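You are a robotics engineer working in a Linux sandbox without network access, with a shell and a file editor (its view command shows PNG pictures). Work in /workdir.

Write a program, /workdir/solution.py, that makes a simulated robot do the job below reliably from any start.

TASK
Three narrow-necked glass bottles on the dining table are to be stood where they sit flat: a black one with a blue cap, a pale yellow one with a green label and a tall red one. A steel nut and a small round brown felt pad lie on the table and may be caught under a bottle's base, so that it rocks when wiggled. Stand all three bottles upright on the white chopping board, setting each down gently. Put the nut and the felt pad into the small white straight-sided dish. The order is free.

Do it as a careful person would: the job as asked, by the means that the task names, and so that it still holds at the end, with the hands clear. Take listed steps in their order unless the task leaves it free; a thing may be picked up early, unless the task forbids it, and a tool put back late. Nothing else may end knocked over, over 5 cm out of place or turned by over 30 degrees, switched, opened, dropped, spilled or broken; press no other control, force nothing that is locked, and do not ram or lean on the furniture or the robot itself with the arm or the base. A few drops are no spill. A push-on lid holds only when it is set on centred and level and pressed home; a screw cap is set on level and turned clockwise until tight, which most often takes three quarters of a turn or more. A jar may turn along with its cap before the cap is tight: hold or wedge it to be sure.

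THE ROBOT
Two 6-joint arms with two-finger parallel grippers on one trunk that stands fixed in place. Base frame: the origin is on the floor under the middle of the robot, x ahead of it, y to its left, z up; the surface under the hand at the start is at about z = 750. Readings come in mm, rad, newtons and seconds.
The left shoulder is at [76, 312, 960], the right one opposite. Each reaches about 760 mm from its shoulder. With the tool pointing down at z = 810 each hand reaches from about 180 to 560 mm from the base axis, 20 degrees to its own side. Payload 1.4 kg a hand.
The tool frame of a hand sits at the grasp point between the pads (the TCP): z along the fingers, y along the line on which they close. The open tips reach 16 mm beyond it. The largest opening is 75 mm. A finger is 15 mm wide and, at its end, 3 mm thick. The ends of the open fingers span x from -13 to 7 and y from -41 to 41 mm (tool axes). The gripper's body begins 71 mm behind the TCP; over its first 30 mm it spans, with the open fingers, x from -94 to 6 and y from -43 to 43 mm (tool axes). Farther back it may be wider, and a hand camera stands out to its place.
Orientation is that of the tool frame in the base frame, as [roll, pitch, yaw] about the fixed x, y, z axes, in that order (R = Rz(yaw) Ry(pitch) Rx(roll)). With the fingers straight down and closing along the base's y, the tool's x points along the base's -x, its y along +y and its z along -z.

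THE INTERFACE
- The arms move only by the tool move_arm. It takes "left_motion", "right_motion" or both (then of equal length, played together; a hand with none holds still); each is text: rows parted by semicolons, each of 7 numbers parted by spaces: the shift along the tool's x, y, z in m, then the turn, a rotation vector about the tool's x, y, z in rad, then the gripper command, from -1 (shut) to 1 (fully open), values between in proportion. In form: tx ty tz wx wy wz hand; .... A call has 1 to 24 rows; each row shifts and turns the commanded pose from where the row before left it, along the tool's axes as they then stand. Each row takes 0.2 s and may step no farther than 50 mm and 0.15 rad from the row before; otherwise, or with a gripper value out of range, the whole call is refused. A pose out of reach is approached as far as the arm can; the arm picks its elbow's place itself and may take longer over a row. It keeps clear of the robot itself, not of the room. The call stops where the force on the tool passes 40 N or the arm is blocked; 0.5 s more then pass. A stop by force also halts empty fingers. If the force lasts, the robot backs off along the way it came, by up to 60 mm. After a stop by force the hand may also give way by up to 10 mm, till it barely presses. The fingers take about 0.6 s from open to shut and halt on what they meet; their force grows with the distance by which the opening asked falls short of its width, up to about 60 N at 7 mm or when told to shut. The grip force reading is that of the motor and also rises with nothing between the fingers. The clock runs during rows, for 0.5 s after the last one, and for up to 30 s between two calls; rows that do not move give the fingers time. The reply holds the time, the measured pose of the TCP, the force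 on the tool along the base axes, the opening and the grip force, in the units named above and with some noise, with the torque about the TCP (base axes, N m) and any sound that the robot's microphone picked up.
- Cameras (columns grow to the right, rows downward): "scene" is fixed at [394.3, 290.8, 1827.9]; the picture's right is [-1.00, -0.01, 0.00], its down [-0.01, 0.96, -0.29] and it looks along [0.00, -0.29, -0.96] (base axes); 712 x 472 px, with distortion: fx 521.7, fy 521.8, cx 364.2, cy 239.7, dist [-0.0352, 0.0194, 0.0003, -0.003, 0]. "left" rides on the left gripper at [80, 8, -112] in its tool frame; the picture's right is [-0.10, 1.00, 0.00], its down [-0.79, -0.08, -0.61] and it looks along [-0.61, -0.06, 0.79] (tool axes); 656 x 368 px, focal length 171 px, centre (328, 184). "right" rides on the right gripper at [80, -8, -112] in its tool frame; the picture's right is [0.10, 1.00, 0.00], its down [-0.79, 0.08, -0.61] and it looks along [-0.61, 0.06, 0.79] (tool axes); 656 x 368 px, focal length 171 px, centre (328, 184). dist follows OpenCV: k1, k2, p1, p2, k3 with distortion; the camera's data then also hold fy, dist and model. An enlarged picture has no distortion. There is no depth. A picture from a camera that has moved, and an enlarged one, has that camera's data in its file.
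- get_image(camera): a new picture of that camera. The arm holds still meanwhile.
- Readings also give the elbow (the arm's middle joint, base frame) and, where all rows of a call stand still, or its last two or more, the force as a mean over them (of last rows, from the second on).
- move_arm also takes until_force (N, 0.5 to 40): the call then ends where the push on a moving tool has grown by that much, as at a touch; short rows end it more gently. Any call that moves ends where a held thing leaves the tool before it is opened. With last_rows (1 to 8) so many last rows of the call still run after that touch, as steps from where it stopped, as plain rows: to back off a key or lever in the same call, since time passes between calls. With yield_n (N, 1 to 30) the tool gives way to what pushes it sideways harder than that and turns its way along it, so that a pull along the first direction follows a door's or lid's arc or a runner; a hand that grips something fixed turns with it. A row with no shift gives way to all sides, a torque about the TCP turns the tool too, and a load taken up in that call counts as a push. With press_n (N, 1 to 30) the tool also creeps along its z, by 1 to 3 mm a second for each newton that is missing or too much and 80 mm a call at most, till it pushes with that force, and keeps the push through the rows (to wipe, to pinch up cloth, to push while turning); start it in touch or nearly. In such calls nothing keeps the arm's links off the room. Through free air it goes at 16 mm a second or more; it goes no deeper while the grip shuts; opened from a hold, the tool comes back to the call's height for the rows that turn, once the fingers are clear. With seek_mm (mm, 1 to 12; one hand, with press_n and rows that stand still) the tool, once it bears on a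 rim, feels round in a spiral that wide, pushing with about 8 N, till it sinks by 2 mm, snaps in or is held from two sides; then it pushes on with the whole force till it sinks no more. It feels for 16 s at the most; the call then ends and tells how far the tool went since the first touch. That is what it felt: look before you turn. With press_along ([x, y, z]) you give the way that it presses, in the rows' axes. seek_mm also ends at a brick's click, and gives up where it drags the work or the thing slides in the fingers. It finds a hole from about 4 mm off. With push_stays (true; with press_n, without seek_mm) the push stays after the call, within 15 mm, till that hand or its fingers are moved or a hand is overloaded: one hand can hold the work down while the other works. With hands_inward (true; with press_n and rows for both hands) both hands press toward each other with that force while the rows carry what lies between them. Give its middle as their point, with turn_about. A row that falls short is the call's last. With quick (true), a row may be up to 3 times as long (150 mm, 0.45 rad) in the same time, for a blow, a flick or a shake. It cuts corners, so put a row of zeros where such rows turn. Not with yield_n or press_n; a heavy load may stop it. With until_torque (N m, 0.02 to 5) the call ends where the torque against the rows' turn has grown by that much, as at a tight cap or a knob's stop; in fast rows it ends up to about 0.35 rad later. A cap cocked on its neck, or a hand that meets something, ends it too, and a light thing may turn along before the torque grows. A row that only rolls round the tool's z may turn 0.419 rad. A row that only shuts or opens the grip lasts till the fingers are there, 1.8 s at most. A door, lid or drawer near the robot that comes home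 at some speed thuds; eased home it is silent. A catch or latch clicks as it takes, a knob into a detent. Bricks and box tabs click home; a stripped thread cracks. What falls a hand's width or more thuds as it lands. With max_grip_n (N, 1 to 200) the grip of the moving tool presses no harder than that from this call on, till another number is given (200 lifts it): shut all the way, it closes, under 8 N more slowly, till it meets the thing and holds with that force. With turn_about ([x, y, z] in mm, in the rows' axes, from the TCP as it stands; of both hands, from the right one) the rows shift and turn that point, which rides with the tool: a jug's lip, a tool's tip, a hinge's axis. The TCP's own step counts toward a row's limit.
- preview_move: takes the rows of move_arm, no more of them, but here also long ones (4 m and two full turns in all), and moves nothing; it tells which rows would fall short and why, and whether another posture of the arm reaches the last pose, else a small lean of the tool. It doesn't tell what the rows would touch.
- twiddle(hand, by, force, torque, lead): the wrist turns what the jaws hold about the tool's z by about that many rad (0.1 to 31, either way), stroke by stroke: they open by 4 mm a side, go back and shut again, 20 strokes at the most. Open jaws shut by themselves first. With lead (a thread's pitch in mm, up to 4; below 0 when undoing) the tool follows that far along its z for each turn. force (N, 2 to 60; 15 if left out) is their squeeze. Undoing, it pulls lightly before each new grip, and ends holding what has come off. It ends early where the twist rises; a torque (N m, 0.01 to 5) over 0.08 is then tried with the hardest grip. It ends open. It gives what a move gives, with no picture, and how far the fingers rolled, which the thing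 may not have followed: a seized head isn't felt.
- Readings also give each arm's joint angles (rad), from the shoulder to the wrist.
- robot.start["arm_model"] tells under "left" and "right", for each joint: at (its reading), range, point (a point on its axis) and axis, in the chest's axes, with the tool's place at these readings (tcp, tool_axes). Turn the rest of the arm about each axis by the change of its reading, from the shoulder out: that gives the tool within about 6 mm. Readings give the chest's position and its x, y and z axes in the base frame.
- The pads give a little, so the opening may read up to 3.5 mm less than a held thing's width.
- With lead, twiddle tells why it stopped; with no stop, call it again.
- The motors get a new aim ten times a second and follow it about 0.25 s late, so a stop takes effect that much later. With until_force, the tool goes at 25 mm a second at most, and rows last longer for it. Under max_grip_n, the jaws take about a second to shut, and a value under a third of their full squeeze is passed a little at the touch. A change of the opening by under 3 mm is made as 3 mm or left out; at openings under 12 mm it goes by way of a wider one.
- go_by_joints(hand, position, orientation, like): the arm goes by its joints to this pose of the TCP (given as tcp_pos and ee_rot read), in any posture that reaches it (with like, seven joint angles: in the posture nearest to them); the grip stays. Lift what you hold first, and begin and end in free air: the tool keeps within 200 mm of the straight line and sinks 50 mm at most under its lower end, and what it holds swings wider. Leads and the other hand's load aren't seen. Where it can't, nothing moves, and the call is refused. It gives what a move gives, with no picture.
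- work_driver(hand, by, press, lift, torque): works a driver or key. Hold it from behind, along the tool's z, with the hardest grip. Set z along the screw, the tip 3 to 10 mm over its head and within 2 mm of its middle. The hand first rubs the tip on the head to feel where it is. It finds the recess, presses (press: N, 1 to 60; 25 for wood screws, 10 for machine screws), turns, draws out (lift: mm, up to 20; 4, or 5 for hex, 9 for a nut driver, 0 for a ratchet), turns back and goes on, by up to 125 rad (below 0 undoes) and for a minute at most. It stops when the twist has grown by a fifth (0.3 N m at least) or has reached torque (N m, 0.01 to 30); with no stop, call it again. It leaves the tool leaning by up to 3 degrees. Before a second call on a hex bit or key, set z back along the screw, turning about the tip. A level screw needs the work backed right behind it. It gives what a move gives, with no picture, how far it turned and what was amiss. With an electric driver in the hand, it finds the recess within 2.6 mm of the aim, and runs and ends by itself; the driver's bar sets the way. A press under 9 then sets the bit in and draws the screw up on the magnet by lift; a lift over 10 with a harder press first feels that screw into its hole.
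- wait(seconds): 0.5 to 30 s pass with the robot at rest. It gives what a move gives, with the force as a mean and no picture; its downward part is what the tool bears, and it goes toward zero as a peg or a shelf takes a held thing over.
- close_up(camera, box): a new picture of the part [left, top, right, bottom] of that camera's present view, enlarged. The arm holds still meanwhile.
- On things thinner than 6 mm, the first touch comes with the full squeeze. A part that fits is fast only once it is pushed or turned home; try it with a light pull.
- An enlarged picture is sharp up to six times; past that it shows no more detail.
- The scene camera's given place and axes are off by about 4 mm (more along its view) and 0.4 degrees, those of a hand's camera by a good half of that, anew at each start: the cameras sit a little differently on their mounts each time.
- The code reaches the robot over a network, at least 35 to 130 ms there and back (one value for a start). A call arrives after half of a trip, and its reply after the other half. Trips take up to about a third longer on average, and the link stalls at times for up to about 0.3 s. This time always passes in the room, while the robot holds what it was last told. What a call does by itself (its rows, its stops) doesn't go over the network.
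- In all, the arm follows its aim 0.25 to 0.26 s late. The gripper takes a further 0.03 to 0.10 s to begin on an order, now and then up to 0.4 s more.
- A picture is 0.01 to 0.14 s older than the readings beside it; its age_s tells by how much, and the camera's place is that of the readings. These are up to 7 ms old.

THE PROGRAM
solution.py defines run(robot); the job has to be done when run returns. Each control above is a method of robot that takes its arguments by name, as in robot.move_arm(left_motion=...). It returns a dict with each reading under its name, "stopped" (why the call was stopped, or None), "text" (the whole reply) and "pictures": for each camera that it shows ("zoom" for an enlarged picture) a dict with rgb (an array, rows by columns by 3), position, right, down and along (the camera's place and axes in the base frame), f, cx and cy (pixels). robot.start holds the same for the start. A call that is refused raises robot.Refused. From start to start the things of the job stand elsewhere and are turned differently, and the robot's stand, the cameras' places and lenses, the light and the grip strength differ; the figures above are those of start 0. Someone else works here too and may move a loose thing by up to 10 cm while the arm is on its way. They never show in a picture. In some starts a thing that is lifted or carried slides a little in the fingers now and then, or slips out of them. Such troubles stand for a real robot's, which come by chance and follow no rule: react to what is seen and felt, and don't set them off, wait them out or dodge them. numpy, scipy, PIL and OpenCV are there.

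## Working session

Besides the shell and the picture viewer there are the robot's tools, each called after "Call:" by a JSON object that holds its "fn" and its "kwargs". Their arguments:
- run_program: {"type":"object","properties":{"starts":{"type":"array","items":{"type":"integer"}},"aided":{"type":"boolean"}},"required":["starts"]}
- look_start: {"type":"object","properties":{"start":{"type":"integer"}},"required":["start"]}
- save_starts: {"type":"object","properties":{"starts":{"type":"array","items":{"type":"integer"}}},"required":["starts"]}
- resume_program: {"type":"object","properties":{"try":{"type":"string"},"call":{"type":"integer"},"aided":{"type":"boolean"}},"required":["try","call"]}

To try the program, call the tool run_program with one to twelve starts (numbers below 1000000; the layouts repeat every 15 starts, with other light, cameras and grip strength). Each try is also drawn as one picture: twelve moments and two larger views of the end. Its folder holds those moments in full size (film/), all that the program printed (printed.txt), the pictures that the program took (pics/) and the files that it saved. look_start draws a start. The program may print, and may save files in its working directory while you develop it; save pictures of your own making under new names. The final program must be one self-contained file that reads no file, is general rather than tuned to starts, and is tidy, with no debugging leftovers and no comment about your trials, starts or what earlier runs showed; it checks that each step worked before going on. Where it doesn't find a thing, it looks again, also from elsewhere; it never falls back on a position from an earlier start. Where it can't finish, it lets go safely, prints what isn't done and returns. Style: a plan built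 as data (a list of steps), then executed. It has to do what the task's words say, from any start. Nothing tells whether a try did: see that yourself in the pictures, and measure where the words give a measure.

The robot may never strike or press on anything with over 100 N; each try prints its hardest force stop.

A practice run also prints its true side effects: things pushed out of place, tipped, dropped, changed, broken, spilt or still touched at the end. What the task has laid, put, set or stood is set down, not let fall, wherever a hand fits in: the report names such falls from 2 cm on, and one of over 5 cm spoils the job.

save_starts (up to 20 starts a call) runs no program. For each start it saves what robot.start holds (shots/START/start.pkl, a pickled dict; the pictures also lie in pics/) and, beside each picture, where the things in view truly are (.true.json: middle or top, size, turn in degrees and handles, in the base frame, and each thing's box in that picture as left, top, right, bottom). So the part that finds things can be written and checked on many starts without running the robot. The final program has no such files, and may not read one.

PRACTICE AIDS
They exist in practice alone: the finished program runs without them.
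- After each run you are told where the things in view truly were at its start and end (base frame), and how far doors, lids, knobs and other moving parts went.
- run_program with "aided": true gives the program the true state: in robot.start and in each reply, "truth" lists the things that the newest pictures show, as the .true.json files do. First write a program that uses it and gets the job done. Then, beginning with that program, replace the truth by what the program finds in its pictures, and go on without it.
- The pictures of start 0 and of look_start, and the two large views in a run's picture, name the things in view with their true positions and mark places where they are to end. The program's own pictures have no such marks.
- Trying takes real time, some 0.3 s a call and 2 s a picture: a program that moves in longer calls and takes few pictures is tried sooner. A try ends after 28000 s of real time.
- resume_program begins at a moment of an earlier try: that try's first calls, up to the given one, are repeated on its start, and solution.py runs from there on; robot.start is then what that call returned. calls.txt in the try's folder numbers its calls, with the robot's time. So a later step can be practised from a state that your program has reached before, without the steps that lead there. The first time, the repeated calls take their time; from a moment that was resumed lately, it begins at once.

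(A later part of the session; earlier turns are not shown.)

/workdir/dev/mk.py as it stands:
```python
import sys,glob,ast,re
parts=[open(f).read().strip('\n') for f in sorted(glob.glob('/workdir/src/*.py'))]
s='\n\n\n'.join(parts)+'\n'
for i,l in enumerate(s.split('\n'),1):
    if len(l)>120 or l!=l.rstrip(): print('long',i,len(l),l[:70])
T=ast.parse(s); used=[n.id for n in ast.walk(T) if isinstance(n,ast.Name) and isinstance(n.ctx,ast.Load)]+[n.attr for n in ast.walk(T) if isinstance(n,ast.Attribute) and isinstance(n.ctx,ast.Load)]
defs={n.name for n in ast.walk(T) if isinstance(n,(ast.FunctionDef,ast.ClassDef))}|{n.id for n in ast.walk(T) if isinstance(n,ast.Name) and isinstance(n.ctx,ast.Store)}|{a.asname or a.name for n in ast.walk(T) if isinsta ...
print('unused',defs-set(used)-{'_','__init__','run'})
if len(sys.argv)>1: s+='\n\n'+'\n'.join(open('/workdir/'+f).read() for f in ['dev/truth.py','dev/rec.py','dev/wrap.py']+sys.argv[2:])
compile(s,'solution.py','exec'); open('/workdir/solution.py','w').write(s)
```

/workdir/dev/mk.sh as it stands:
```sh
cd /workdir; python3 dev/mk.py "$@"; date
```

```bash
cd /workdir && sh dev/mk.sh && wc -l solution.py && grep -n -i -E "truth|MEM|topple_all|open\(|pickle" solution.py | head; echo ---; grep MEM runs/038_start215/log.txt | tail -3; echo ---; cat runs/038_start213/printed.txt | tail -20
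```

```text
unused set()
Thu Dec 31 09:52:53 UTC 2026
1648 solution.py
1229:    def open(self, opening):
1438:                return hand.open(60)
1462:        hand.open(FALLEN_OPENING)
1539:        hand.open(hand.held + 7)
1562:        hand.open(FULL_OPENING if step.name in BOTTLES else max(hand.opening, hand.held + 7))
---
MEM rss 174836 kB peak 536688 kB virt 956472 kB cpu 368
MEM rss 174888 kB peak 536732 kB virt 956472 kB cpu 373
MEM rss 165696 kB peak 536732 kB virt 956472 kB cpu 378
---
yellow bottle: let go at the edge
yellow bottle: the right hand lost its grip
yellow bottle: the fingers missed the yellow bottle
yellow bottle: the yellow bottle is not where it was seen
black bottle: the left hand lost its grip
red bottle: the left hand lost its grip
nut: the nut is not where it was seen
Not done: the yellow bottle is not seen on the board.
```

```bash
cd /workdir && sed -n 1,420p solution.py
```

```text
"""Stand three bottles on the chopping board and put the nut and the felt pad in the dish.

The fixed camera surveys the table, a planner turns the survey into a list of steps, and
each step is guided by a hand camera and checked afterwards.  Units: mm, rad, base frame.
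"""
import copy
import itertools
from collections import namedtuple

import cv2
import numpy as np
from scipy import ndimage
from scipy.optimize import least_squares
from scipy.spatial.transform import Rotation, Slerp

UP = np.array([0.0, 0.0, 1.0])
TABLE = 750.0

Bottle = namedtuple("Bottle", "radius height fill weight cap_colour liquid_colour")
BOTTLES = {"black bottle": Bottle(25, 170, 65, 3.3, "blue", "black"),
           "yellow bottle": Bottle(28, 190, 75, 3.9, "black", "yellow"),
           "red bottle": Bottle(34, 250, 110, 6.0, "yellow", "red")}
Small = namedtuple("Small", "radius height width")
SMALLS = {"felt pad": Small(10.6, 4, 21), "nut": Small(7.5, 6.5, 13)}
CAP_RADIUS, CAP_HEIGHT = 15.7, 16.3
NECK_RADIUS, NECK_END = 12.5, 66.0  # a neck ends this far under the top of its cap
BOARD_HALF, BOARD_HEIGHT = np.array([140.0, 100.0]), 11.0
BOARD_HOLE = 98.0  # the hand hole lies beyond this, along the board from its middle
DISH_RADIUS, DISH_HEIGHT, DISH_FLOOR = 42.0, 45.0, 6.0
CLUTTER_HEIGHT = 100.0  # allowed for other things on the table


class Trouble(Exception):
    """A step did not work out."""


def unit(v):
    return v / np.linalg.norm(v, axis=-1, keepdims=True)


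def rotation(vector):
    return Rotation.from_rotvec(vector).as_matrix()


def rotation_vector(matrix):
    return Rotation.from_matrix(matrix).as_rotvec()


def at_height(xy, z):
    xy = np.asarray(xy, float)[..., :2]
    return np.concatenate([xy, np.broadcast_to(z, xy.shape[:-1])[..., None]], -1)


def heading(angle):
    return np.stack([np.cos(angle), np.sin(angle)], -1)


# ---------------------------------------------------------------- the arms' geometry

ARM_BASE = {"left": np.array([60.0, 300.0, 960.0]), "right": np.array([60.0, -300.0, 960.0])}
SHOULDER, UPPER_ARM, FOREARM, FOREARM_BEND, WRIST = 20.0, 264.0, 252.2, 0.2402, 74.0
TOOL_LENGTH, TOOL_OFFSET, TIP, FULL_OPENING = 166.3, 44.0, 16.0, 75.0
CAMERA = np.array([80.0, 0.0, -112.0])  # the hand camera in tool axes
JOINT_LOW = np.array([-2.0, -1.536, 0.035, -1.536, -1.536, -2.059])
JOINT_HIGH = np.array([2.0, 2.059, 3.054, 1.536, 1.536, 2.059])
STAND_EDGE = np.array([150.0, 860.0])  # x and z of the upper front edge of the robot's stand
PARK_SWING = {"left": 1.25, "right": -1.25}


def tucked(swing):
    """The posture that holds the hand above the tallest bottle, its camera looking at the table."""
    return np.array([swing, -0.12, 1.6, 1.42, 0.0, 0.0])


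def tool_axes(yaw, pitch):
    """Tool axes (columns) with the fingers pitched down by pitch and closing level."""
    yaw, pitch = np.broadcast_arrays(yaw, pitch)
    z = at_height(heading(yaw) * np.cos(pitch)[..., None], -np.sin(pitch))
    y = at_height(heading(yaw + np.pi / 2), 0.0)
    return np.stack([np.cross(y, z), y, z], -1)


def arm_points(hand, q):
    """Shoulder, elbow, wrist, TCP and tool axes for joint angles q (..., 6)."""
    out = at_height(heading(q[..., 0]), 0.0)

    def leaning(angle):
        return np.sin(angle)[..., None] * out + np.cos(angle)[..., None] * UP

    shoulder = ARM_BASE[hand] + SHOULDER * out
    elbow = shoulder + UPPER_ARM * leaning(q[..., 1])
    wrist = elbow + FOREARM * leaning(q[..., 1] + q[..., 2] - FOREARM_BEND)
    link = leaning(q[..., 1:4].sum(-1))
    hinge = np.cross(link, np.cross(UP, out))
    z = link * np.cos(q[..., 4:5]) + np.cross(hinge, link) * np.sin(q[..., 4:5])
    x = -hinge * np.cos(q[..., 5:6]) - np.cross(z, hinge) * np.sin(q[..., 5:6])
    tcp = wrist + WRIST * link + TOOL_LENGTH * z + TOOL_OFFSET * x
    return shoulder, elbow, wrist, tcp, np.stack([x, np.cross(z, x), z], -1)


def joints_for(hand, tcp, axes):
    """Joint angles for tool poses, and the reach left over (below 0: out of reach)."""
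    x, z = axes[..., 0], axes[..., 2]
    centre = tcp - TOOL_LENGTH * z - TOOL_OFFSET * x - ARM_BASE[hand]
    swing = np.arctan2(centre[..., 1], centre[..., 0])
    out = at_height(heading(swing), 0.0)
    lean = np.arctan2((z * out).sum(-1), z[..., 2]) % (2 * np.pi)
    link = np.sin(lean)[..., None] * out + np.cos(lean)[..., None] * UP
    span = centre - WRIST * link - SHOULDER * out
    length = np.linalg.norm(span, axis=-1)
    at_shoulder = np.arccos(np.clip((UPPER_ARM**2 + length**2 - FOREARM**2) / (2 * UPPER_ARM * length), -1, 1))
    at_elbow = np.arccos(np.clip((UPPER_ARM**2 + FOREARM**2 - length**2) / (2 * UPPER_ARM * FOREARM), -1, 1))
    q1 = np.arctan2((span * out).sum(-1), span[..., 2]) - at_shoulder
    q2 = np.pi - at_elbow + FOREARM_BEND
    hinge = np.cross(link, np.cross(UP, out))
    q4 = np.arctan2((np.cross(link, z) * hinge).sum(-1), (link * z).sum(-1))
    q5 = np.arctan2(-(np.cross(hinge, x) * z).sum(-1), -(hinge * x).sum(-1))
    return np.stack([swing, q1, q2, lean - q1 - q2, q4, q5], -1), UPPER_ARM + FOREARM - length


def hand_spheres(opening):
    """Spheres (x, y, z, radius in tool axes) that wrap the hand and its camera."""
    finger = [(-1, 1, 9, 7), (-7, 4, -6, 12), (-5, 8, -26, 13), (-25, 8, -24, 13), (-8, 13, -50, 16),
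              (-36, 12, -45, 16), (-62, 13, -50, 15), (-86, 14, -57, 14)]
    body = [(-16, 24, -78, 26), (-72, 24, -80, 28)]
    pairs = [(x, y + opening / 2, z, r) for x, y, z, r in finger] + body
    middle = [(-44, 0, -112, 34), (-44, 0, -160, 40), (5, 0, -115, 14), (30, 0, -115, 14), (55, 0, -115, 14),
              (84, 0, -115, 26)]
    return np.array(pairs + [(x, -y, z, r) for x, y, z, r in pairs] + middle, float)


def arm_spheres(hand, q, opening=FULL_OPENING):
    """Centres and radii of spheres round the hand, the wrist's motor and, as the last six, the forearm."""
    _, elbow, wrist, tcp, axes = arm_points(hand, q)
    spheres = hand_spheres(opening)
    link = (tcp - axes @ (TOOL_OFFSET, 0, TOOL_LENGTH) - wrist) / WRIST
    outward = np.cross(link, at_height(heading(q[..., 0] + np.pi / 2), 0.0))
    motor = [wrist + along * link + out * outward for along, out in ((35, 0), (40, 48), (WRIST, 52))]
    forearm = [wrist + share * (elbow - wrist) for share in np.linspace(0, 1, 6)]
    centres = [tcp[..., None, :] + spheres[:, :3] @ np.swapaxes(axes, -1, -2), np.stack(motor + forearm, -2)]
    return np.concatenate(centres, -2), np.concatenate([spheres[:, 3], [39.0] * 3, [48.0] * 6])


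def clearance(hand, q, posts, opening=FULL_OPENING):
    """Least gap between the arm at q (..., 6) and upright posts (x, y, radius, top)."""
    if len(posts) == 0:
        return np.full(q.shape[:-1], 999.0)
    centres, radii = arm_spheres(hand, q, opening)
    aside = np.hypot(centres[..., 0, None] - posts[:, 0], centres[..., 1, None] - posts[:, 1]) - posts[:, 2]
    above = centres[..., 2, None] - posts[:, 3]
    gap = np.hypot(np.maximum(aside, 0), np.maximum(above, 0)) + np.minimum(np.maximum(aside, above), 0)
    return (gap.min(-1) - radii).min(-1)


def own_clearance(hand, q):
    """Least gap between the hand and the robot's own upper arm, shoulder and stand."""
    centres, radii = arm_spheres(hand, q)
    centres, radii = centres[..., :-6, :], radii[:-6]
    shoulder, elbow = (point[..., None, :] for point in arm_points(hand, q)[:2])
    along = np.clip(((centres - shoulder) * (elbow - shoulder)).sum(-1, keepdims=True) / UPPER_ARM**2, 0, 1)
    upper_arm = np.linalg.norm(centres - shoulder - along * (elbow - shoulder), axis=-1) - 52
    offset = centres - ARM_BASE[hand]
    mount = np.hypot(np.linalg.norm(offset[..., :2], axis=-1), np.maximum(offset[..., 2], 0)) - 70
    stand = np.linalg.norm(np.maximum(centres[..., ::2] - STAND_EDGE, 0), axis=-1) - 10
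    return (np.minimum(np.minimum(upper_arm, mount), stand) - radii).min(-1)


# ---------------------------------------------------------------- planning

GRIP_DEPTH = 17.0  # the TCP grips a bottle this far under the top of its cap
BOTTLE_VIEW = 80.0  # stand-off along the fingers from which the hand camera looks at a cap
CARRY_GAP = 12.0  # a carried bottle passes this far above the board
SMALL_VIEW = 70.0  # height of the fingertips for looking at a small thing or at the dish
SMALL_OPENING, FALLEN_OPENING = 50.0, 58.0
PULLED_UP = 6  # of the ten poses that raise a fallen bottle, the last in which its foot slides
RIM_PASS = DISH_HEIGHT + 10  # height of the fingertips over the dish's rim
SPOT_GAP = 40.0  # room wanted between bottles on the board
NO_GO = 1000.0

# A board's yaw points to its hand hole; its flat part ends at the distance back behind its middle.
Board = namedtuple("Board", "centre yaw back")
BottleStep = namedtuple("BottleStep", "name hand pitch pick_yaw place_yaw spot cost")
SmallStep = namedtuple("SmallStep", "name hand pick_yaw pick_pitch drop_yaw drop_pitch spot cost")
FallenStep = namedtuple("FallenStep", "name hand pick_yaw pick_pitch end_yaw end_pitch spot cost")


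def same_board(one, other):
    return one and other and np.linalg.norm(one.centre - other.centre) < 15 and abs(np.sin(one.yaw - other.yaw)) < 0.12


class Layout:
    """What a survey found: places by name, the board, and posts for everything else.

    The place of a fallen bottle is that of its cap, and fallen has the yaw from its foot to there.
    """

    def __init__(self, places=(), board=None, clutter=(), fallen=()):
        self.places, self.board, self.fallen = dict(places), board, dict(fallen)
        self.clutter = np.reshape(clutter, (-1, 4))

    def without(self, name):
        layout = Layout(self.places, self.board, self.clutter, self.fallen)
        layout.places.pop(name, None)
        layout.fallen.pop(name, None)
        return layout

    def moved(self, name, xy):
        layout = self.without(name)
        layout.places[name] = np.array(xy)
        return layout

    def filled_from(self, other, witness):
        """With what only the other layout has, as far as a witness has it at the same place."""
        places = {name: xy for name, xy in other.places.items()
                  if name in witness.places and np.linalg.norm(xy - witness.places[name]) < 25}
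        board = other.board if same_board(other.board, witness.board) else None
        return Layout({**places, **self.places}, self.board or board, self.clutter, self.fallen)

    def agrees_with(self, other):
        return (self.places.keys() == other.places.keys() and self.board is other.board
                and all(np.linalg.norm(xy - other.places[name]) < 10 for name, xy in self.places.items()))

    def to_board(self, xy):
        along = heading(self.board.yaw)
        return (xy - self.board.centre) @ np.array([along, [-along[1], along[0]]]).T

    def from_board(self, uv):
        along = heading(self.board.yaw)
        return self.board.centre + uv @ np.array([along, [-along[1], along[0]]])

    def board_margin(self, xy):
        """Distance from a point to the nearest edge of the board's flat part; below 0 outside."""
        u, v = np.moveaxis(self.to_board(xy), -1, 0)
        return np.minimum(np.minimum(u + self.board.back, BOARD_HOLE - u), BOARD_HALF[1] - abs(v))

    def off_board(self, xy):
        """How far a point lies outside the board's outline; below 0 inside."""
        return (abs(self.to_board(xy)) - BOARD_HALF).max(-1)

    def foot_level(self, xy):
        return TABLE + BOARD_HEIGHT * (self.board is not None and self.off_board(xy) < 0)

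    def axis(self, name):
        return at_height(heading(self.fallen[name]), 0.0) if name in self.fallen else UP

    def top(self, name):
        if name in self.fallen:
            return at_height(self.places[name], TABLE + BOTTLES[name].radius) + CAP_HEIGHT / 2 * self.axis(name)
        height = DISH_HEIGHT if name == "dish" else {**BOTTLES, **SMALLS}[name].height
        return at_height(self.places[name], self.foot_level(self.places[name]) + height)

    def is_flat(self, xy, radius):
        """Whether a foot of that radius would rest neither on an edge of the board nor on a small thing."""
        gaps = [np.linalg.norm(xy - self.places[name]) - SMALLS[name].radius for name in SMALLS if name in self.places]
        return min([max(self.off_board(xy), self.board_margin(xy)), *gaps]) > radius

    def done(self, name):
        if name not in self.places or name in self.fallen:
            return False
        if name in BOTTLES:
            return self.board is not None and self.board_margin(self.places[name]) > BOTTLES[name].radius
        return "dish" in self.places and np.linalg.norm(self.places[name] - self.places["dish"]) < DISH_RADIUS - 4

    def posts(self, *leave_out):
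        """The bottles and the dish as upright cylinders: x, y, radius, top."""
        posts = []
        for name, xy in self.places.items():
            if name in leave_out:
                continue
            if name in self.fallen:
                bottle = BOTTLES[name]
                for back in np.linspace(0, bottle.height - bottle.radius, 8):
                    radius = np.interp(back - NECK_END, (-10, 30), (CAP_RADIUS, bottle.radius))
                    posts.append((*xy - back * heading(self.fallen[name]), radius, TABLE + bottle.radius + radius))
            elif name in BOTTLES:
                radius, top = BOTTLES[name].radius, self.top(name)[2]
                posts += [(*xy, radius, top - 90), (*xy, radius / 2 + 9, top - 68), (*xy, CAP_RADIUS, top)]
            elif name == "dish":
                posts.append((*xy, DISH_RADIUS, TABLE + DISH_HEIGHT))
        return np.array(posts).reshape(-1, 4)

    def clutter_near(self, points, distance):
        apart = np.linalg.norm(self.clutter[:, None, :2] - np.reshape(points, (-1, 2)), axis=-1)
        return self.clutter[apart.min(1) < distance]


def shortfall(value, wanted):
    return np.maximum(0.0, 1 - value / wanted) ** 2


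def pose_cost(hand, tcp, axes, posts, clutter, opening=FULL_OPENING):
    """Cost of a run of poses (last but one axis): nearness to the arm's limits and to things."""
    q, slack = joints_for(hand, tcp, axes)
    margin = np.minimum(q - JOINT_LOW, JOINT_HIGH - q).min(-1)
    gap = np.minimum(clearance(hand, q, posts, opening), own_clearance(hand, q))
    cost = 20 * shortfall(slack, 30) + 20 * shortfall(margin, 0.3) + 60 * shortfall(gap, 30)
    cost += 10 * np.minimum(shortfall(clearance(hand, q, clutter, opening), 20), 2)
    return (cost + NO_GO * ((slack < 5) | (margin < 0.08) | (gap < 2))).max(-1)


def along_path(corners, step):
    """Evenly spaced points along a polyline."""
    corners = np.asarray(corners, float)
    run = np.concatenate([[0], np.cumsum(np.linalg.norm(np.diff(corners, axis=0), axis=1))])
    stations = np.linspace(0, run[-1], int(run[-1] / step) + 2)
    return np.stack([np.interp(stations, run, axis) for axis in corners.T], -1)


def low_path(start, end, radius, posts, clutter):
    """Path over the table, with one bend at most, for something of that radius; and its cost."""
    span = end - start
    across = unit(np.array([-span[1], span[0]]) + 1e-9)
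    bends = np.array([start + t * span + s * across for t in (0.1, 0.3, 0.5, 0.7, 0.9) for s in range(-160, 161, 20)])
    t = np.linspace(0, 1, 16)[:, None, None]
    points = np.concatenate([start + t * (bends - start), bends + t * (end - bends)])

    def gap_to(things):
        if len(things) == 0:
            return np.full(points.shape[:2], 999.0)
        return (np.linalg.norm(points[:, :, None] - things[:, :2], axis=-1) - things[:, 2]).min(-1) - radius

    gap = gap_to(posts)
    length = np.linalg.norm(bends - start, axis=1) + np.linalg.norm(end - bends, axis=1)
    tightest = min(6.0, gap[0, 0] - 1, gap[-1, 0] - 1)
    cost = length / 40 + 100 * shortfall(gap, 40).mean(0) + NO_GO * (gap.min(0) < tightest)
    cost += 40 * np.minimum(shortfall(gap_to(clutter), 25), 2).mean(0)
    best = cost.argmin()
    return np.array([start, bends[best], end]), cost[best]


def bottle_path(layout, name, start, spot):
    """Path for a carried bottle and the level of its foot: just over the board where there is room."""
    posts, clutter = layout.posts(name), layout.clutter_near([start, (start + spot) / 2, spot], 220)
    options = []
    for level, extra in ((TABLE + BOARD_HEIGHT + CARRY_GAP, 0), (TABLE + DISH_HEIGHT + 20, 60)):
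        path, cost = low_path(start, spot, BOTTLES[name].radius, posts[posts[:, 3] > level - 10], clutter)
        options.append((cost + extra, level, path))
    return min(options, key=lambda option: option[0])


def bearing(hand, xy):
    offset = xy - ARM_BASE[hand][:2]
    return np.arctan2(offset[..., 1], offset[..., 0])


def carry_yaws(hand, points, first, last):
    """Tool yaws along a path: they follow the arm's swing and go over from first to last."""
    swing = bearing(hand, points[:, :2])
    return swing + np.linspace(first - swing[0], last - swing[-1], len(points))


def repeat_cost(tried, name, hand, yaws):
    """Cost of taking a thing from a side that has been tried before."""
    sides = [step.pick_yaw for step in tried if (step.name, step.hand) == (name, hand)]
    return 4 * (abs(np.subtract.outer(yaws, sides)) < 0.4).sum(-1) ** 2


def plan_bottle(layout, name, spot, tried):
    """The cheapest way to take one bottle to a spot."""
    start, grip = layout.places[name], BOTTLES[name].height - GRIP_DEPTH
    path_cost, level, path = bottle_path(layout, name, start, spot)
    posts, clutter = layout.posts(name), layout.clutter_near(path, 200)
    pitches, turns = np.radians([10, 20, 30, 40, 50, 60]), np.radians([0, 15, -15, 30, -30, 45, -45, 60, -60])
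    back = np.array([0, 0.5, 1])[:, None] * BOTTLE_VIEW
    points = at_height(along_path(path, 25), level + grip)
    best = None
    for hand in ARM_BASE:
        ends = []
        for xy, foot in ((start, layout.foot_level(start)), (spot, TABLE + BOARD_HEIGHT)):
            yaws = bearing(hand, xy) + turns
            axes = np.repeat(tool_axes(yaws, pitches[:, None])[:, :, None], len(back), 2)
            cost = pose_cost(hand, at_height(xy, foot + grip) - back * axes[..., 2], axes, posts, clutter)
            cost += 4 * abs(turns) + (xy is start) * repeat_cost(tried, name, hand, yaws)
            ends.append((yaws[cost.argmin(1)], cost.min(1)))
        for pitch, pick_yaw, pick_cost, place_yaw, place_cost in zip(pitches, *ends[0], *ends[1]):
            cost = path_cost + pick_cost + place_cost + 6 * abs(pitch - np.radians(33))
            if best is None or cost < best.cost:
                axes = tool_axes(carry_yaws(hand, points, pick_yaw, place_yaw), pitch)
                cost += pose_cost(hand, points, axes, posts, clutter, 2 * CAP_RADIUS)
                if best is None or cost < best.cost:
                    best = BottleStep(name, hand, pitch, pick_yaw, place_yaw, spot, cost)
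    return best


def spot_sets(layout, names, count):
    """Promising and mutually different sets of spots on the board, one spot for each name."""
    grid = np.array([(u, v) for u in np.arange(-100, 61, 16.0) for v in np.arange(-60, 61, 20.0)])
    grid = layout.from_board(grid)
    others = {name: thing.radius for name, thing in {**BOTTLES, **SMALLS}.items()
              if name in layout.places and name not in names}
    cost = np.zeros((len(grid),) * len(names))
    for i, name in enumerate(names):
        radius, start = BOTTLES[name].radius, layout.places[name]
        margin = layout.board_margin(grid) - radius
        own = 60 * shortfall(margin, 32) + NO_GO * (margin < 10) + np.linalg.norm(grid - start, axis=1) / 40
        reach = np.linalg.norm(grid - ARM_BASE["left" if start[1] > 0 else "right"][:2], axis=1)
        own += np.maximum(0, reach - 600) / 10
        for other, size in others.items():
            gap = np.linalg.norm(grid - layout.places[other], axis=1) - radius - size
            own += 60 * shortfall(gap, SPOT_GAP) + NO_GO * (gap < 10)
        cost += own.reshape([-1 if k == i else 1 for k in range(len(names))])
        for j in range(i):
            gap = np.linalg.norm(grid[:, None] - grid, axis=-1) - radius - BOTTLES[names[j]].radius
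            pair = 60 * shortfall(gap, SPOT_GAP) + NO_GO * (gap < 10)
            cost += pair.reshape([len(grid) if k in (i, j) else 1 for k in range(len(names))])
    sets = []
    for flat in np.argsort(cost, axis=None)[:3000]:
        spots = grid[list(np.unravel_index(flat, cost.shape))]
        if cost.flat[flat] >= NO_GO or len(sets) == count:
            break
        if all(np.linalg.norm(spots - other, axis=1).max() > 35 for other in sets):
            sets.append(spots)
    return [dict(zip(names, spots)) for spots in sets]


def plan_bottles(layout, names, tried):
    """Steps for the named bottles, in the order and to the spots that leave the most room."""
    best, best_cost = [], np.inf
    for spots in spot_sets(layout, names, 5) if names else []:
        known = {}
```

```bash
cd /workdir && cp solution.py dev/cand_v3.py && md5sum solution.py && sed -n 1130,1648p solution.py
```

```text
d7b0a52961b76d8fa4dada2ed248c22d  solution.py
        sag = sag_per_newton(self.name, self.joints) / DEAD_BAND
        return sag @ ((self.deflection() - self.trim) / DEAD_BAND) / (sag @ sag)

    def holds(self):
        return self.held > 0 and abs(self.read("opening") - self.held) < 3 and self.read("grasp_force") > 8

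    def send(self, poses, **options):
        """Command poses, one a row, and make sure that the arm was not stopped and has lost nothing."""
        rows, (point, frame) = [], self.aim
        for next_point, next_frame in poses:
            turn = rotation_vector(frame.T @ next_frame)
            parts = int(max(np.linalg.norm(next_point - point) / ROW_SHIFT, np.linalg.norm(turn) / ROW_TURN)) + 1
            for left in range(parts, 0, -1):
                shift = (next_point - point) / left
                row = (*(shift @ frame / 1000), *(turn / parts), 2 * self.opening / FULL_OPENING - 1)
                point, frame = point + shift, frame @ rotation(turn / parts)
                rows.append((" ".join(f"{v:.6f}" for v in row), (point, frame)))
        for first in range(0, len(rows), ROWS):
            texts, aims = zip(*rows[first:first + ROWS])
            try:
                self.reading = self.robot.move_arm(**{f"{self.name}_motion": "; ".join(texts)}, **options)
            except self.robot.Refused as refusal:
                raise Trouble(f"a move of the {self.name} arm was refused: {refusal}") from refusal
            self.aim = self.read_pose() if self.reading["stopped"] else aims[-1]
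            trouble = self.reading["stopped"]
            if self.held and not self.holds():
                self.reading = self.robot.wait(seconds=1.0)
                trouble = trouble if self.holds() else f"the {self.name} hand lost its grip"
            if trouble:
                self.settle()
                raise Trouble(trouble)

    def follow(self, way, speed, load=None, load_step=0.8):
        """Pass through joint angles, easing in and out, while the load goes over to a new value."""
        way = np.vstack([self.goal, np.clip(way - self.estimate.offsets, JOINT_LOW + 0.02, JOINT_HIGH - 0.02)])
        loads = np.linspace(self.load, self.load if load is None else load, len(way))
        points, axes = arm_points(self.name, way)[3:]
        turns = Rotation.from_matrix(axes)
        effort = np.max([np.linalg.norm(np.diff(points, axis=0), axis=1) / (0.2 * speed),
                         (turns[:-1].inv() * turns[1:]).magnitude() / np.clip(speed / 1200, 0.03, 0.115),
                         abs(np.diff(loads)) / load_step], 0)
        run = np.concatenate([[0], np.cumsum(effort + 1e-6)])
        calls = int(np.ceil(run[-1] / (ROWS - 2)))
        count = int(np.ceil(run[-1] / calls)) + (2 if run[-1] > 2 else 1)
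        pace = np.minimum(3, np.minimum(np.arange(1, count + 1), np.arange(count, 0, -1)))
        self.goal = self.read_joints()
        for call in range(calls):
            poses = []
            for station in (call + np.cumsum(pace) / pace.sum()) / calls * run[-1]:
                q = np.array([np.interp(station, run, joint) for joint in way.T])
                self.drift = np.clip(self.drift + (q - self.goal) / 0.002, -1, 1)
                self.goal, self.load = q, np.interp(station, run, loads)
                lead = self.trim + DEAD_BAND * self.drift + self.load * sag_per_newton(self.name, q)
                poses.append(arm_points(self.name, q + lead)[3:])
            self.send(poses)
            if abs(self.read_joints() - self.goal).max() > 0.2:
                self.settle()
                raise Trouble(f"the {self.name} arm does not follow")

    def learn(self):
        """In free air: take up what the model of the joints leaves over."""
        if self.load:
            self.load = max(0.01, self.borne())
        left_over = self.deflection() - self.load * sag_per_newton(self.name, self.joints)
        self.trim += 0.4 * (np.clip(left_over, -0.03, 0.03) - self.trim)

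    def move(self, points, axes, speed, **loading):
        """Straight lines through poses, the last of which may be in touch with something."""
        point, frame = arm_points(self.name, self.goal + self.estimate.offsets)[3:]
        points = np.vstack([point, points])
        turns = Rotation.from_matrix(np.concatenate([[frame], np.broadcast_to(axes, (len(points) - 1, 3, 3))]))
        stations = np.linspace(0, len(points) - 1, max(9, 3 * len(points)))[1:]
        dense = np.stack([np.interp(stations, range(len(points)), axis) for axis in points.T], -1)
        way, slack = joints_for(self.name, dense, Slerp(range(len(points)), turns)(stations).as_matrix())
        if slack.min() < -10:
            raise Trouble(f"that is out of the {self.name} arm's reach")
        self.follow(way, speed, **loading)

    def go(self, points, axes, speed, tolerance=np.inf):
        """A move that ends in free air, corrected until it is within tolerance of its end."""
        self.move(points, axes, speed)
        self.learn()
        point, axes = np.reshape(points, (-1, 3))[-1], np.reshape(axes, (-1, 3, 3))[-1]
        for _ in range(3):
            if np.linalg.norm(point - self.tcp) < tolerance:
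                break
            self.move(point, axes, 40)
            self.learn()

    def travel(self, q, posts):
        """Go to a posture by the joints, round or over the posts."""
        self.follow(route(self.name, self.goal + self.estimate.offsets, q, posts)[1:], 200)
        if not self.load and abs(self.deflection()).max() > 0.05:  # the arm has replaced a command by one of its own
            self.aim = self.read_pose()
            self.settle()
            self.follow(q[None], 80)
        self.learn()
        self.estimate.loosen(0.003)

    def open(self, opening):
        self.opening, self.held = min(opening, FULL_OPENING), 0.0
        self.send([self.aim] * 2, max_grip_n=200)

    def grip(self, name, narrowest, widest, force=200):
        """Shut the fingers on a thing, which has to be of the expected width."""
        self.opening = 0.0
        self.send([self.aim] * 2, max_grip_n=force)
        if not narrowest < self.read("opening") < widest:
            raise Trouble(f"the fingers missed the {name}")
        self.held, self.grip_height = self.read("opening"), self.tcp[2]


# ---------------------------------------------------------------- the job

THINGS = [*BOTTLES, *SMALLS]
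LEAST_SCORE = {**dict.fromkeys(BOTTLES, 0.55), "board": 0.42, "dish": 0.7, "nut": 0.83, "felt pad": 0.66}
LEAST_CLOSE_SCORE = {"cap": 0.5, "dish": 0.33, "nut": 0.6, "felt pad": 0.4, "in the dish": 0.4}
LOOKOUT_SWINGS = np.array([0.05, -0.35, -0.75, 0.45])  # of an arm toward its own side
MOST_SLIDE = 11.0  # a bottle that has slid farther than this is held by the edge of its cap only
TRIES, SEARCHES = 8, 4


def recognise(view, white, layout):
    """The layout with all that the view shows at the places where it shows them."""
    board, score = find_board(view, white)
    if score > LEAST_SCORE["board"] and not same_board(layout.board, board):
        layout = Layout(layout.places, board, layout.clutter, layout.fallen)
    for name in ("dish", *THINGS):
        if name in BOTTLES:
            point, score = find_bottle(view, white, BOTTLES[name])
            point = view.on_level(view.project(point), layout.foot_level(point[:2]) + BOTTLES[name].height)
        elif name == "dish":
            point, score = find_dish(view, white)
        else:
            point, score = find_small(view, white, name)
        if score > LEAST_SCORE[name]:
            layout = layout.moved(name, point[:2])
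    return layout


def lined_up(view, layout):
    """The view, turned about its camera until the things that it shows lie where the layout has them."""
    seen, turn = recognise(view, table_white(view), Layout()), np.zeros(3)
    pairs = [(seen.top(name), layout.top(name)) for name in seen.places if name in layout.places]
    rays = unit(np.reshape(pairs, (-1, 2, 3)) - view.position)

    def misses(turn, scale):
        return [*np.linalg.norm(rays[:, 0] @ rotation(turn).T - rays[:, 1], axis=1) / scale, *turn / 0.08]

    for scale in (0.04, 0.012):
        turn = least_squares(misses, turn, loss="cauchy", args=[scale]).x
    turned = copy.copy(view)
    turned.axes = view.axes @ rotation(turn).T
    return turned


class Job:
    """Surveys the table, plans, and carries the steps out."""

    def __init__(self, robot):
        self.hands = {name: Hand(robot, name) for name in ARM_BASE}
        self.scene = SceneCamera(robot)
        self.layout = Layout()
        self.tried, self.searches = [], 0

    # ---- looking

    def missing(self):
        names = {"dish", *THINGS} - self.layout.places.keys()
        return names if self.layout.board else names | {"board"}

    def survey(self):
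        """Look at the table.  What is hidden keeps its place unless it was disturbed; for the rest, search."""
        view = self.scene.panorama(self.scene.look())
        white = table_white(view)
        standing = self.layout.places.keys() - self.layout.fallen.keys()
        lost = [name for name in BOTTLES if name not in standing and 0 < self.tries(name) < TRIES / 2]
        self.layout = recognise(view, white, self.layout)
        for name in lost:
            (cap, score), yaw = find_fallen(view, white, BOTTLES[name])
            if score > max(LEAST_SCORE[name], find_bottle(view, white, BOTTLES[name]).score):
                self.layout.places[name], self.layout.fallen[name] = cap[:2], yaw
        self.layout.clutter = find_clutter(view, white, self.layout)
        may_be_covered = set(SMALLS) if any(name in BOTTLES for name in self.to_do()) else set()
        if self.missing() - may_be_covered and self.searches < SEARCHES:
            self.search()

    def search(self):
        """Look for what is missing with the hand cameras, from above the bottles, until two views agree on it."""
        layouts = []
        for hand in self.hands.values():
            for swing in np.sign(PARK_SWING[hand.name]) * (LOOKOUT_SWINGS + 0.1 * self.searches):
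                if self.missing():
                    persist(hand.travel, tucked(swing), self.obstacles())
                    view = lined_up(hand.panorama(hand.look(self.scene.room_yaw)), self.layout)
                    layouts.append(recognise(view, table_white(view), Layout(board=self.layout.board)))
                    for witness in layouts[:-1]:
                        self.layout = self.layout.filled_from(layouts[-1], witness)
            persist(self.park, hand)
        for layout in layouts:
            self.layout = self.layout.filled_from(layout, layout)
        self.searches += 1

    def sight(self, hand, name, reach, level=True):
        """Look for the hand's target within reach of where it is expected; tells whether it is there."""
        view = hand.look(self.scene.room_yaw if level else None)
        target = hand.target
        if name in BOTTLES:
            axis = self.layout.axis(name)
            view = hand.close_up(view.box_around(target - CAP_HEIGHT / 2 * axis, reach + 25))
            found, kind, depth_noise = find_cap(view, target, axis, BOTTLES[name].cap_colour, reach), "cap", 8
        elif name == "dish":
            view = hand.close_up(view.box_around(target, reach + DISH_RADIUS))
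            found, kind, depth_noise = find_rim(view, target, reach), name, 5
        else:
            view = hand.close_up(view.box_around(target, reach + 15))
            found, kind, depth_noise = find_small_close(view, target, name, reach), name, 8
        if found.score > LEAST_CLOSE_SCORE[kind]:
            hand.observe(found.point, depth_noise)
        return found.score > LEAST_CLOSE_SCORE[kind]

    def insist(self, hand, name, reach, level=True):
        if not self.sight(hand, name, reach, level):
            raise Trouble(f"the {name} is not where it was seen")

    # ---- bottles

    def stand_bottle(self, hand, step):
        """Take a bottle by its cap, carry it low to its spot and set it down."""
        bottle, start = BOTTLES[step.name], self.layout.places[step.name]
        foot = self.layout.foot_level(start)
        self.grip_cap(hand, step, at_height(start, foot + bottle.height))
        start, axes = hand.target[:2], hand.axes
        load = Load(bottle, hand.tcp - at_height(start, foot), axes)
        self.take_weight(hand, bottle)
        _, level, path = bottle_path(self.layout, step.name, start, step.spot)
        feet = at_height(along_path(path, 20), level)
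        turns = carry_yaws(step.hand, feet, step.pick_yaw, step.place_yaw) - step.pick_yaw
        self.carry(hand, load, feet, turns)
        if self.spot_is_gone(step):
            self.carry(hand, load, feet[::-1], turns[::-1])
            raise Trouble("the board has been moved")
        self.set_down(hand, load, at_height(step.spot, TABLE + BOARD_HEIGHT), turns[-1])
        hand.go(hand.tcp - BOTTLE_VIEW * hand.axes[:, 2], hand.axes, 80)
        hand.estimate.expect(at_height(step.spot, TABLE + BOARD_HEIGHT + bottle.height), (6, 6, 1))
        return hand.target[:2] if self.sight(hand, step.name, 25) else None

    def spot_is_gone(self, step):
        """Whether the board has been moved so far that the bottle would not stand on it."""
        view = self.scene.look()
        board, score = find_board(view, table_white(view))
        shift = board.centre - self.layout.board.centre
        return (score > LEAST_SCORE["board"] and np.linalg.norm(shift) > 20
                and self.layout.board_margin(step.spot - shift) < BOTTLES[step.name].radius + 3)

    def grip_cap(self, hand, step, top):
        axes = tool_axes(step.pick_yaw, step.pitch)

        def stand_off(distance):
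            return hand.target - GRIP_DEPTH * UP - distance * axes[:, 2]

        hand.estimate.expect(top, (4, 4, 1))
        hand.opening = FULL_OPENING
        hand.travel(joints_for(hand.name, stand_off(BOTTLE_VIEW), axes)[0], self.obstacles())
        self.insist(hand, step.name, 45)
        hand.go(stand_off(BOTTLE_VIEW / 2), axes, 80, 6)
        self.insist(hand, step.name, 18)
        hand.go(stand_off(0), axes, 60, 3)
        if self.sight(hand, step.name, 12) and np.linalg.norm(stand_off(0) - hand.tcp) > 3:
            hand.go(stand_off(0), axes, 40, 3)
        hand.grip(step.name, 2 * CAP_RADIUS - 4, 2 * CAP_RADIUS + 3)

    @staticmethod
    def take_weight(hand, bottle):
        """Pull up a little more each time, until the bottle comes off the table."""
        tcp, axes, pull = hand.tcp, hand.axes, bottle.weight
        for _ in range(8):
            hand.move(tcp + 5 * UP, axes, 40, load=pull)
            if hand.tcp[2] - tcp[2] > 3:
                return hand.learn()
            pull = hand.borne() + 1
        raise Trouble("the bottle does not come off the table")

    def carry(self, hand, load, feet, turns):
        """Take the bottle's foot along a path in short legs, one of which begins just before the board's edge.

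        Before each leg the hand sees how the bottle hangs.  One that has slid far is set down to be gripped anew.
        """
        room = load.bottle.radius + 10
        edge = np.flatnonzero(np.diff(self.layout.off_board(feet[:, :2]) > room))
        stops = sorted({*range(0, len(feet) - 3, 6), *edge, 0, len(feet) - 1})
        hand.go(*load.pose(feet[0], turns[0]), 50, 4)
        for here, there in zip(stops, stops[1:]):
            load.check_slide(hand, hand.look(self.scene.room_yaw))
            if load.slide > MOST_SLIDE and (here == 0 or self.layout.is_flat(feet[here, :2], room)):
                self.set_down(hand, load, at_height(feet[here], self.layout.foot_level(feet[here, :2])), turns[here])
                raise Trouble("the bottle has slid in the fingers")
            hand.go(*load.pose(feet[here:there + 1], turns[here:there + 1]), 100, 5)

    def set_down(self, hand, load, foot, turn):
        """Lower the bottle, hand its weight over slowly, and let go once the hand bears nothing."""
        load.check_slide(hand, hand.look(self.scene.room_yaw))
        hand.go(*load.pose(foot + 8 * UP, turn), 30, 4)
        tcp, axes = load.pose(foot, turn)
        hand.move(tcp, axes, 12)
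        for deeper in (0, 6, 12, 18, 24):
            hand.move(tcp - deeper * UP, axes, 12, load=0.0, load_step=0.4)
            if hand.borne() < 1.2:
                return hand.open(60)
        raise Trouble("the bottle finds no ground")

    def raise_bottle(self, hand, step):
        """Pinch a fallen bottle's cap from above, so lightly that it can swivel, and bring it upright."""
        bottle, axis = BOTTLES[step.name], self.layout.axis(step.name)

        def poses():
            return raising(bottle, (hand.target - CAP_HEIGHT / 2 * axis)[:2], self.layout.fallen[step.name],
                           (step.pick_yaw, step.end_yaw), (step.pick_pitch, step.end_pitch))

        hand.estimate.expect(self.layout.top(step.name), (8, 8, 5))
        hand.opening = FALLEN_OPENING
        points, axes = poses()
        hand.travel(joints_for(hand.name, points[0] + SMALL_VIEW * UP, axes[0])[0], self.obstacles())
        for reach, height in ((45, SMALL_VIEW / 2), (18, 0)):
            self.insist(hand, step.name, reach)
            points, axes = poses()
            hand.go(points[0] + height * UP, axes[0], 60, 3)
        hand.grip(step.name, 2 * CAP_RADIUS - 4, 2 * CAP_RADIUS + 3, 14)
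        hand.move(points[:PULLED_UP + 1], axes[:PULLED_UP + 1], 50, load=0.4 * bottle.weight)
        hand.learn()
        hand.go(points[PULLED_UP], axes[PULLED_UP], 40, 3)
        hand.move(points[PULLED_UP:], axes[PULLED_UP:], 40, load=0.0)
        hand.open(FALLEN_OPENING)
        hand.go(hand.tcp - BOTTLE_VIEW * hand.axes[:, 2], hand.axes, 80)

    # ---- the nut and the pad

    def put_in_dish(self, hand, step):
        """Pinch a small thing off the table and lay it on the floor of the dish."""
        start, dish = self.layout.places[step.name], self.layout.places["dish"]
        self.pinch(hand, step, start)
        cost, points, axes = small_path(self.layout, step, hand.target[:2], dish)
        hand.go(points[0], axes[0], 50)
        if cost < NO_GO:
            hand.go(points, axes, 100)
        else:
            hand.travel(joints_for(hand.name, points[-1], axes[-1])[0], self.obstacles())
        hand.estimate.expect(at_height(dish, TABLE + DISH_HEIGHT), (4, 4, 1))
        if not self.sight(hand, "dish", 35):
            hand.travel(joints_for(hand.name, points[0], axes[0])[0], self.obstacles())
            self.layout = self.layout.without("dish")
            raise Trouble("the dish is not where it was seen")
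        self.lay_in(hand, step, axes[-1])
        rim, small = hand.target, SMALLS[step.name]
        view = hand.close_up(hand.look().box_around(rim - 25 * UP, DISH_RADIUS + 10))
        top = at_height(rim[:2] + step.spot - dish, TABLE + DISH_FLOOR + small.height)
        point, score = find_small_close(view, top, step.name, 15)
        offset = (view.on_level(view.project(point), top[2]) - rim)[:2]
        inside = np.linalg.norm(offset) < DISH_RADIUS - small.radius
        return dish + offset if inside and score > LEAST_CLOSE_SCORE["in the dish"] else None

    def pinch(self, hand, step, start):
        small, axes, level = SMALLS[step.name], tool_axes(step.pick_yaw, step.pick_pitch), self.layout.foot_level(start)

        def over(height):
            return tcp_over(at_height(hand.target, level + height), axes)

        hand.estimate.expect(at_height(start, level + small.height), (4, 4, 0.5))
        hand.opening = SMALL_OPENING
        hand.travel(joints_for(hand.name, over(SMALL_VIEW), axes)[0], self.obstacles())
        self.insist(hand, step.name, 35)
        hand.go(over(16), axes, 80, 3)
        self.insist(hand, step.name, 15, level=False)
        for _ in range(3):
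            hand.go(over(10), axes, 40, 2.5)
            self.touch_down(hand, over(0), axes)
            hand.observe_height(over(0)[2])
            self.sight(hand, step.name, 12, level=False)
            across, along, _ = abs((hand.target - hand.tcp - TIP * hand.axes[:, 2]) * (1, 1, 0) @ axes)
            if across < 3 and along < 7:
                break
        hand.grip(step.name, small.width - 2.5, 2 * small.radius + 2, 20)

    @staticmethod
    def touch_down(hand, tcp, axes):
        """Lower the fingertips until they stop following."""
        hand.move(tcp - 3 * UP, axes, 25)
        for deeper in (8, 13, 18, 23):
            before = hand.tcp[2]
            hand.move(tcp - deeper * UP, axes, 25)
            if before - hand.tcp[2] < 1.2:
                return
        raise Trouble("the fingertips find no ground")

    def lay_in(self, hand, step, axes):
        """Reach down to the floor of the dish, let go there and come up again."""
        def over(height):
            tips = drop_point(hand.target[:2], step.drop_yaw, step.drop_pitch)
            return tcp_over(at_height(tips, TABLE + height), axes)

        for _ in range(3):
            hand.go(over(RIM_PASS - 3), axes, 40, 3)
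            hand.move(over(DISH_FLOOR - 2), axes, 40)
            if hand.tcp[2] < over(DISH_FLOOR + 14)[2]:
                break
            hand.go(over(RIM_PASS), axes, 60)
            self.sight(hand, "dish", 25)
        else:
            hand.move(over(DISH_FLOOR - 2), axes, 40)
        hand.open(hand.held + 7)
        hand.go(over(RIM_PASS + 10), axes, 80)

    # ---- the whole

    def obstacles(self):
        return np.vstack([self.layout.posts(), self.layout.clutter])

    @staticmethod
    def swing_aside(hand):
        """Before anything is known of the table: raise the hand, then swing it out of the fixed camera's way."""
        swings = (hand.joints[0], PARK_SWING[hand.name])
        hand.follow(along_path([hand.joints, *map(tucked, swings)], 0.06)[1:], 200)

    def park(self, hand):
        hand.travel(tucked(PARK_SWING[hand.name]), self.obstacles())

    def back_off(self, hand, step):
        """After trouble: set down what the hand still holds, open it, and draw it away."""
        if hand.holds():
            hand.move(at_height(hand.tcp, hand.grip_height), hand.axes, 20)
            hand.move(at_height(hand.tcp, hand.grip_height), hand.axes, 12, load=0.0, load_step=0.4)
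        hand.settle()
        hand.open(FULL_OPENING if step.name in BOTTLES else max(hand.opening, hand.held + 7))
        away = -BOTTLE_VIEW * hand.axes[:, 2] if step.name in BOTTLES else SMALL_VIEW * UP
        hand.go(hand.tcp + away, hand.axes, 80)

    def execute(self, step):
        """Carry out one step and leave the arm parked.  Only a place that the hand has seen is kept."""
        hand = self.hands[step.hand]
        action = {BottleStep: self.stand_bottle, FallenStep: self.raise_bottle, SmallStep: self.put_in_dish}[type(step)]
        self.tried.append(step)
        try:
            place = action(hand, step)
        except Trouble as trouble:
            print(f"{step.name}: {trouble}")
            place = None
            persist(self.back_off, hand, step)
        if place is not None:
            self.layout = self.layout.moved(step.name, place)
        persist(self.park, hand)
        if place is None:
            self.layout = self.layout.without(step.name)

    def tries(self, name):
        return sum(step.name == name for step in self.tried)

    def to_do(self):
        return [name for name in THINGS
                if name in self.layout.places and not self.layout.done(name) and self.tries(name) < TRIES]

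    def work(self):
        for hand in self.hands.values():
            persist(self.swing_aside, hand)
        self.scene.level()
        self.survey()
        while plan := make_plan(self.layout, self.to_do(), self.tried):
            for step in plan:
                expected = self.layout.moved(step.name, step.spot)
                self.execute(step)
                self.survey()
                if not (self.layout.done(step.name) and self.layout.agrees_with(expected)):
                    break

    def report(self):
        for name in THINGS:
            where = "on the board" if name in BOTTLES else "in the dish"
            if not self.layout.done(name):
                print(f"Not done: the {name} is not {'seen ' * (name not in self.layout.places)}{where}.")
        if all(map(self.layout.done, THINGS)):
            print("Done: the bottles stand on the board, and the nut and the felt pad lie in the dish.")


def persist(action, *arguments):
    """Do something that gets the arm to safety, again if the arm is stopped on the way."""
    for _ in range(3):
        try:
            return action(*arguments)
        except Trouble as trouble:
            print(trouble)


class Load:
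    """A bottle in the hand: where the tool has to be for its foot to be somewhere."""

    def __init__(self, bottle, lever, axes):
        self.bottle, self.lever, self.axes = bottle, lever, axes
        self.slide = 0.0  # how far the bottle has slid down in the fingers

    def pose(self, foot, turn):
        swing = rotation(np.asarray(turn)[..., None] * UP)
        return foot + swing @ self.lever + self.slide * UP, swing @ self.axes

    def check_slide(self, hand, view):
        """Measure the slide by the cap.  A cap that does not show is taken to have slid far."""
        top = hand.tcp + hand.axes @ self.axes.T @ (self.bottle.height * UP - self.lever)
        view = hand.close_up(view.box_around(top - CAP_HEIGHT * UP, 42))
        point, score = find_cap(view, top - 8 * UP, UP, self.bottle.cap_colour, 20, shaded=True)
        ray, wanted = point - view.position, top - view.position
        slide = wanted[2] - ray[2] * np.linalg.norm(wanted[:2]) / np.linalg.norm(ray[:2])
        self.slide = np.clip(slide, 0, 25) * (slide > 2.5) if score > LEAST_CLOSE_SCORE["cap"] else MOST_SLIDE + 2


def run(robot):
    job = Job(robot)
    try:
        job.work()
    except (Trouble, robot.Refused) as trouble:
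        print(trouble)
    job.report()
```

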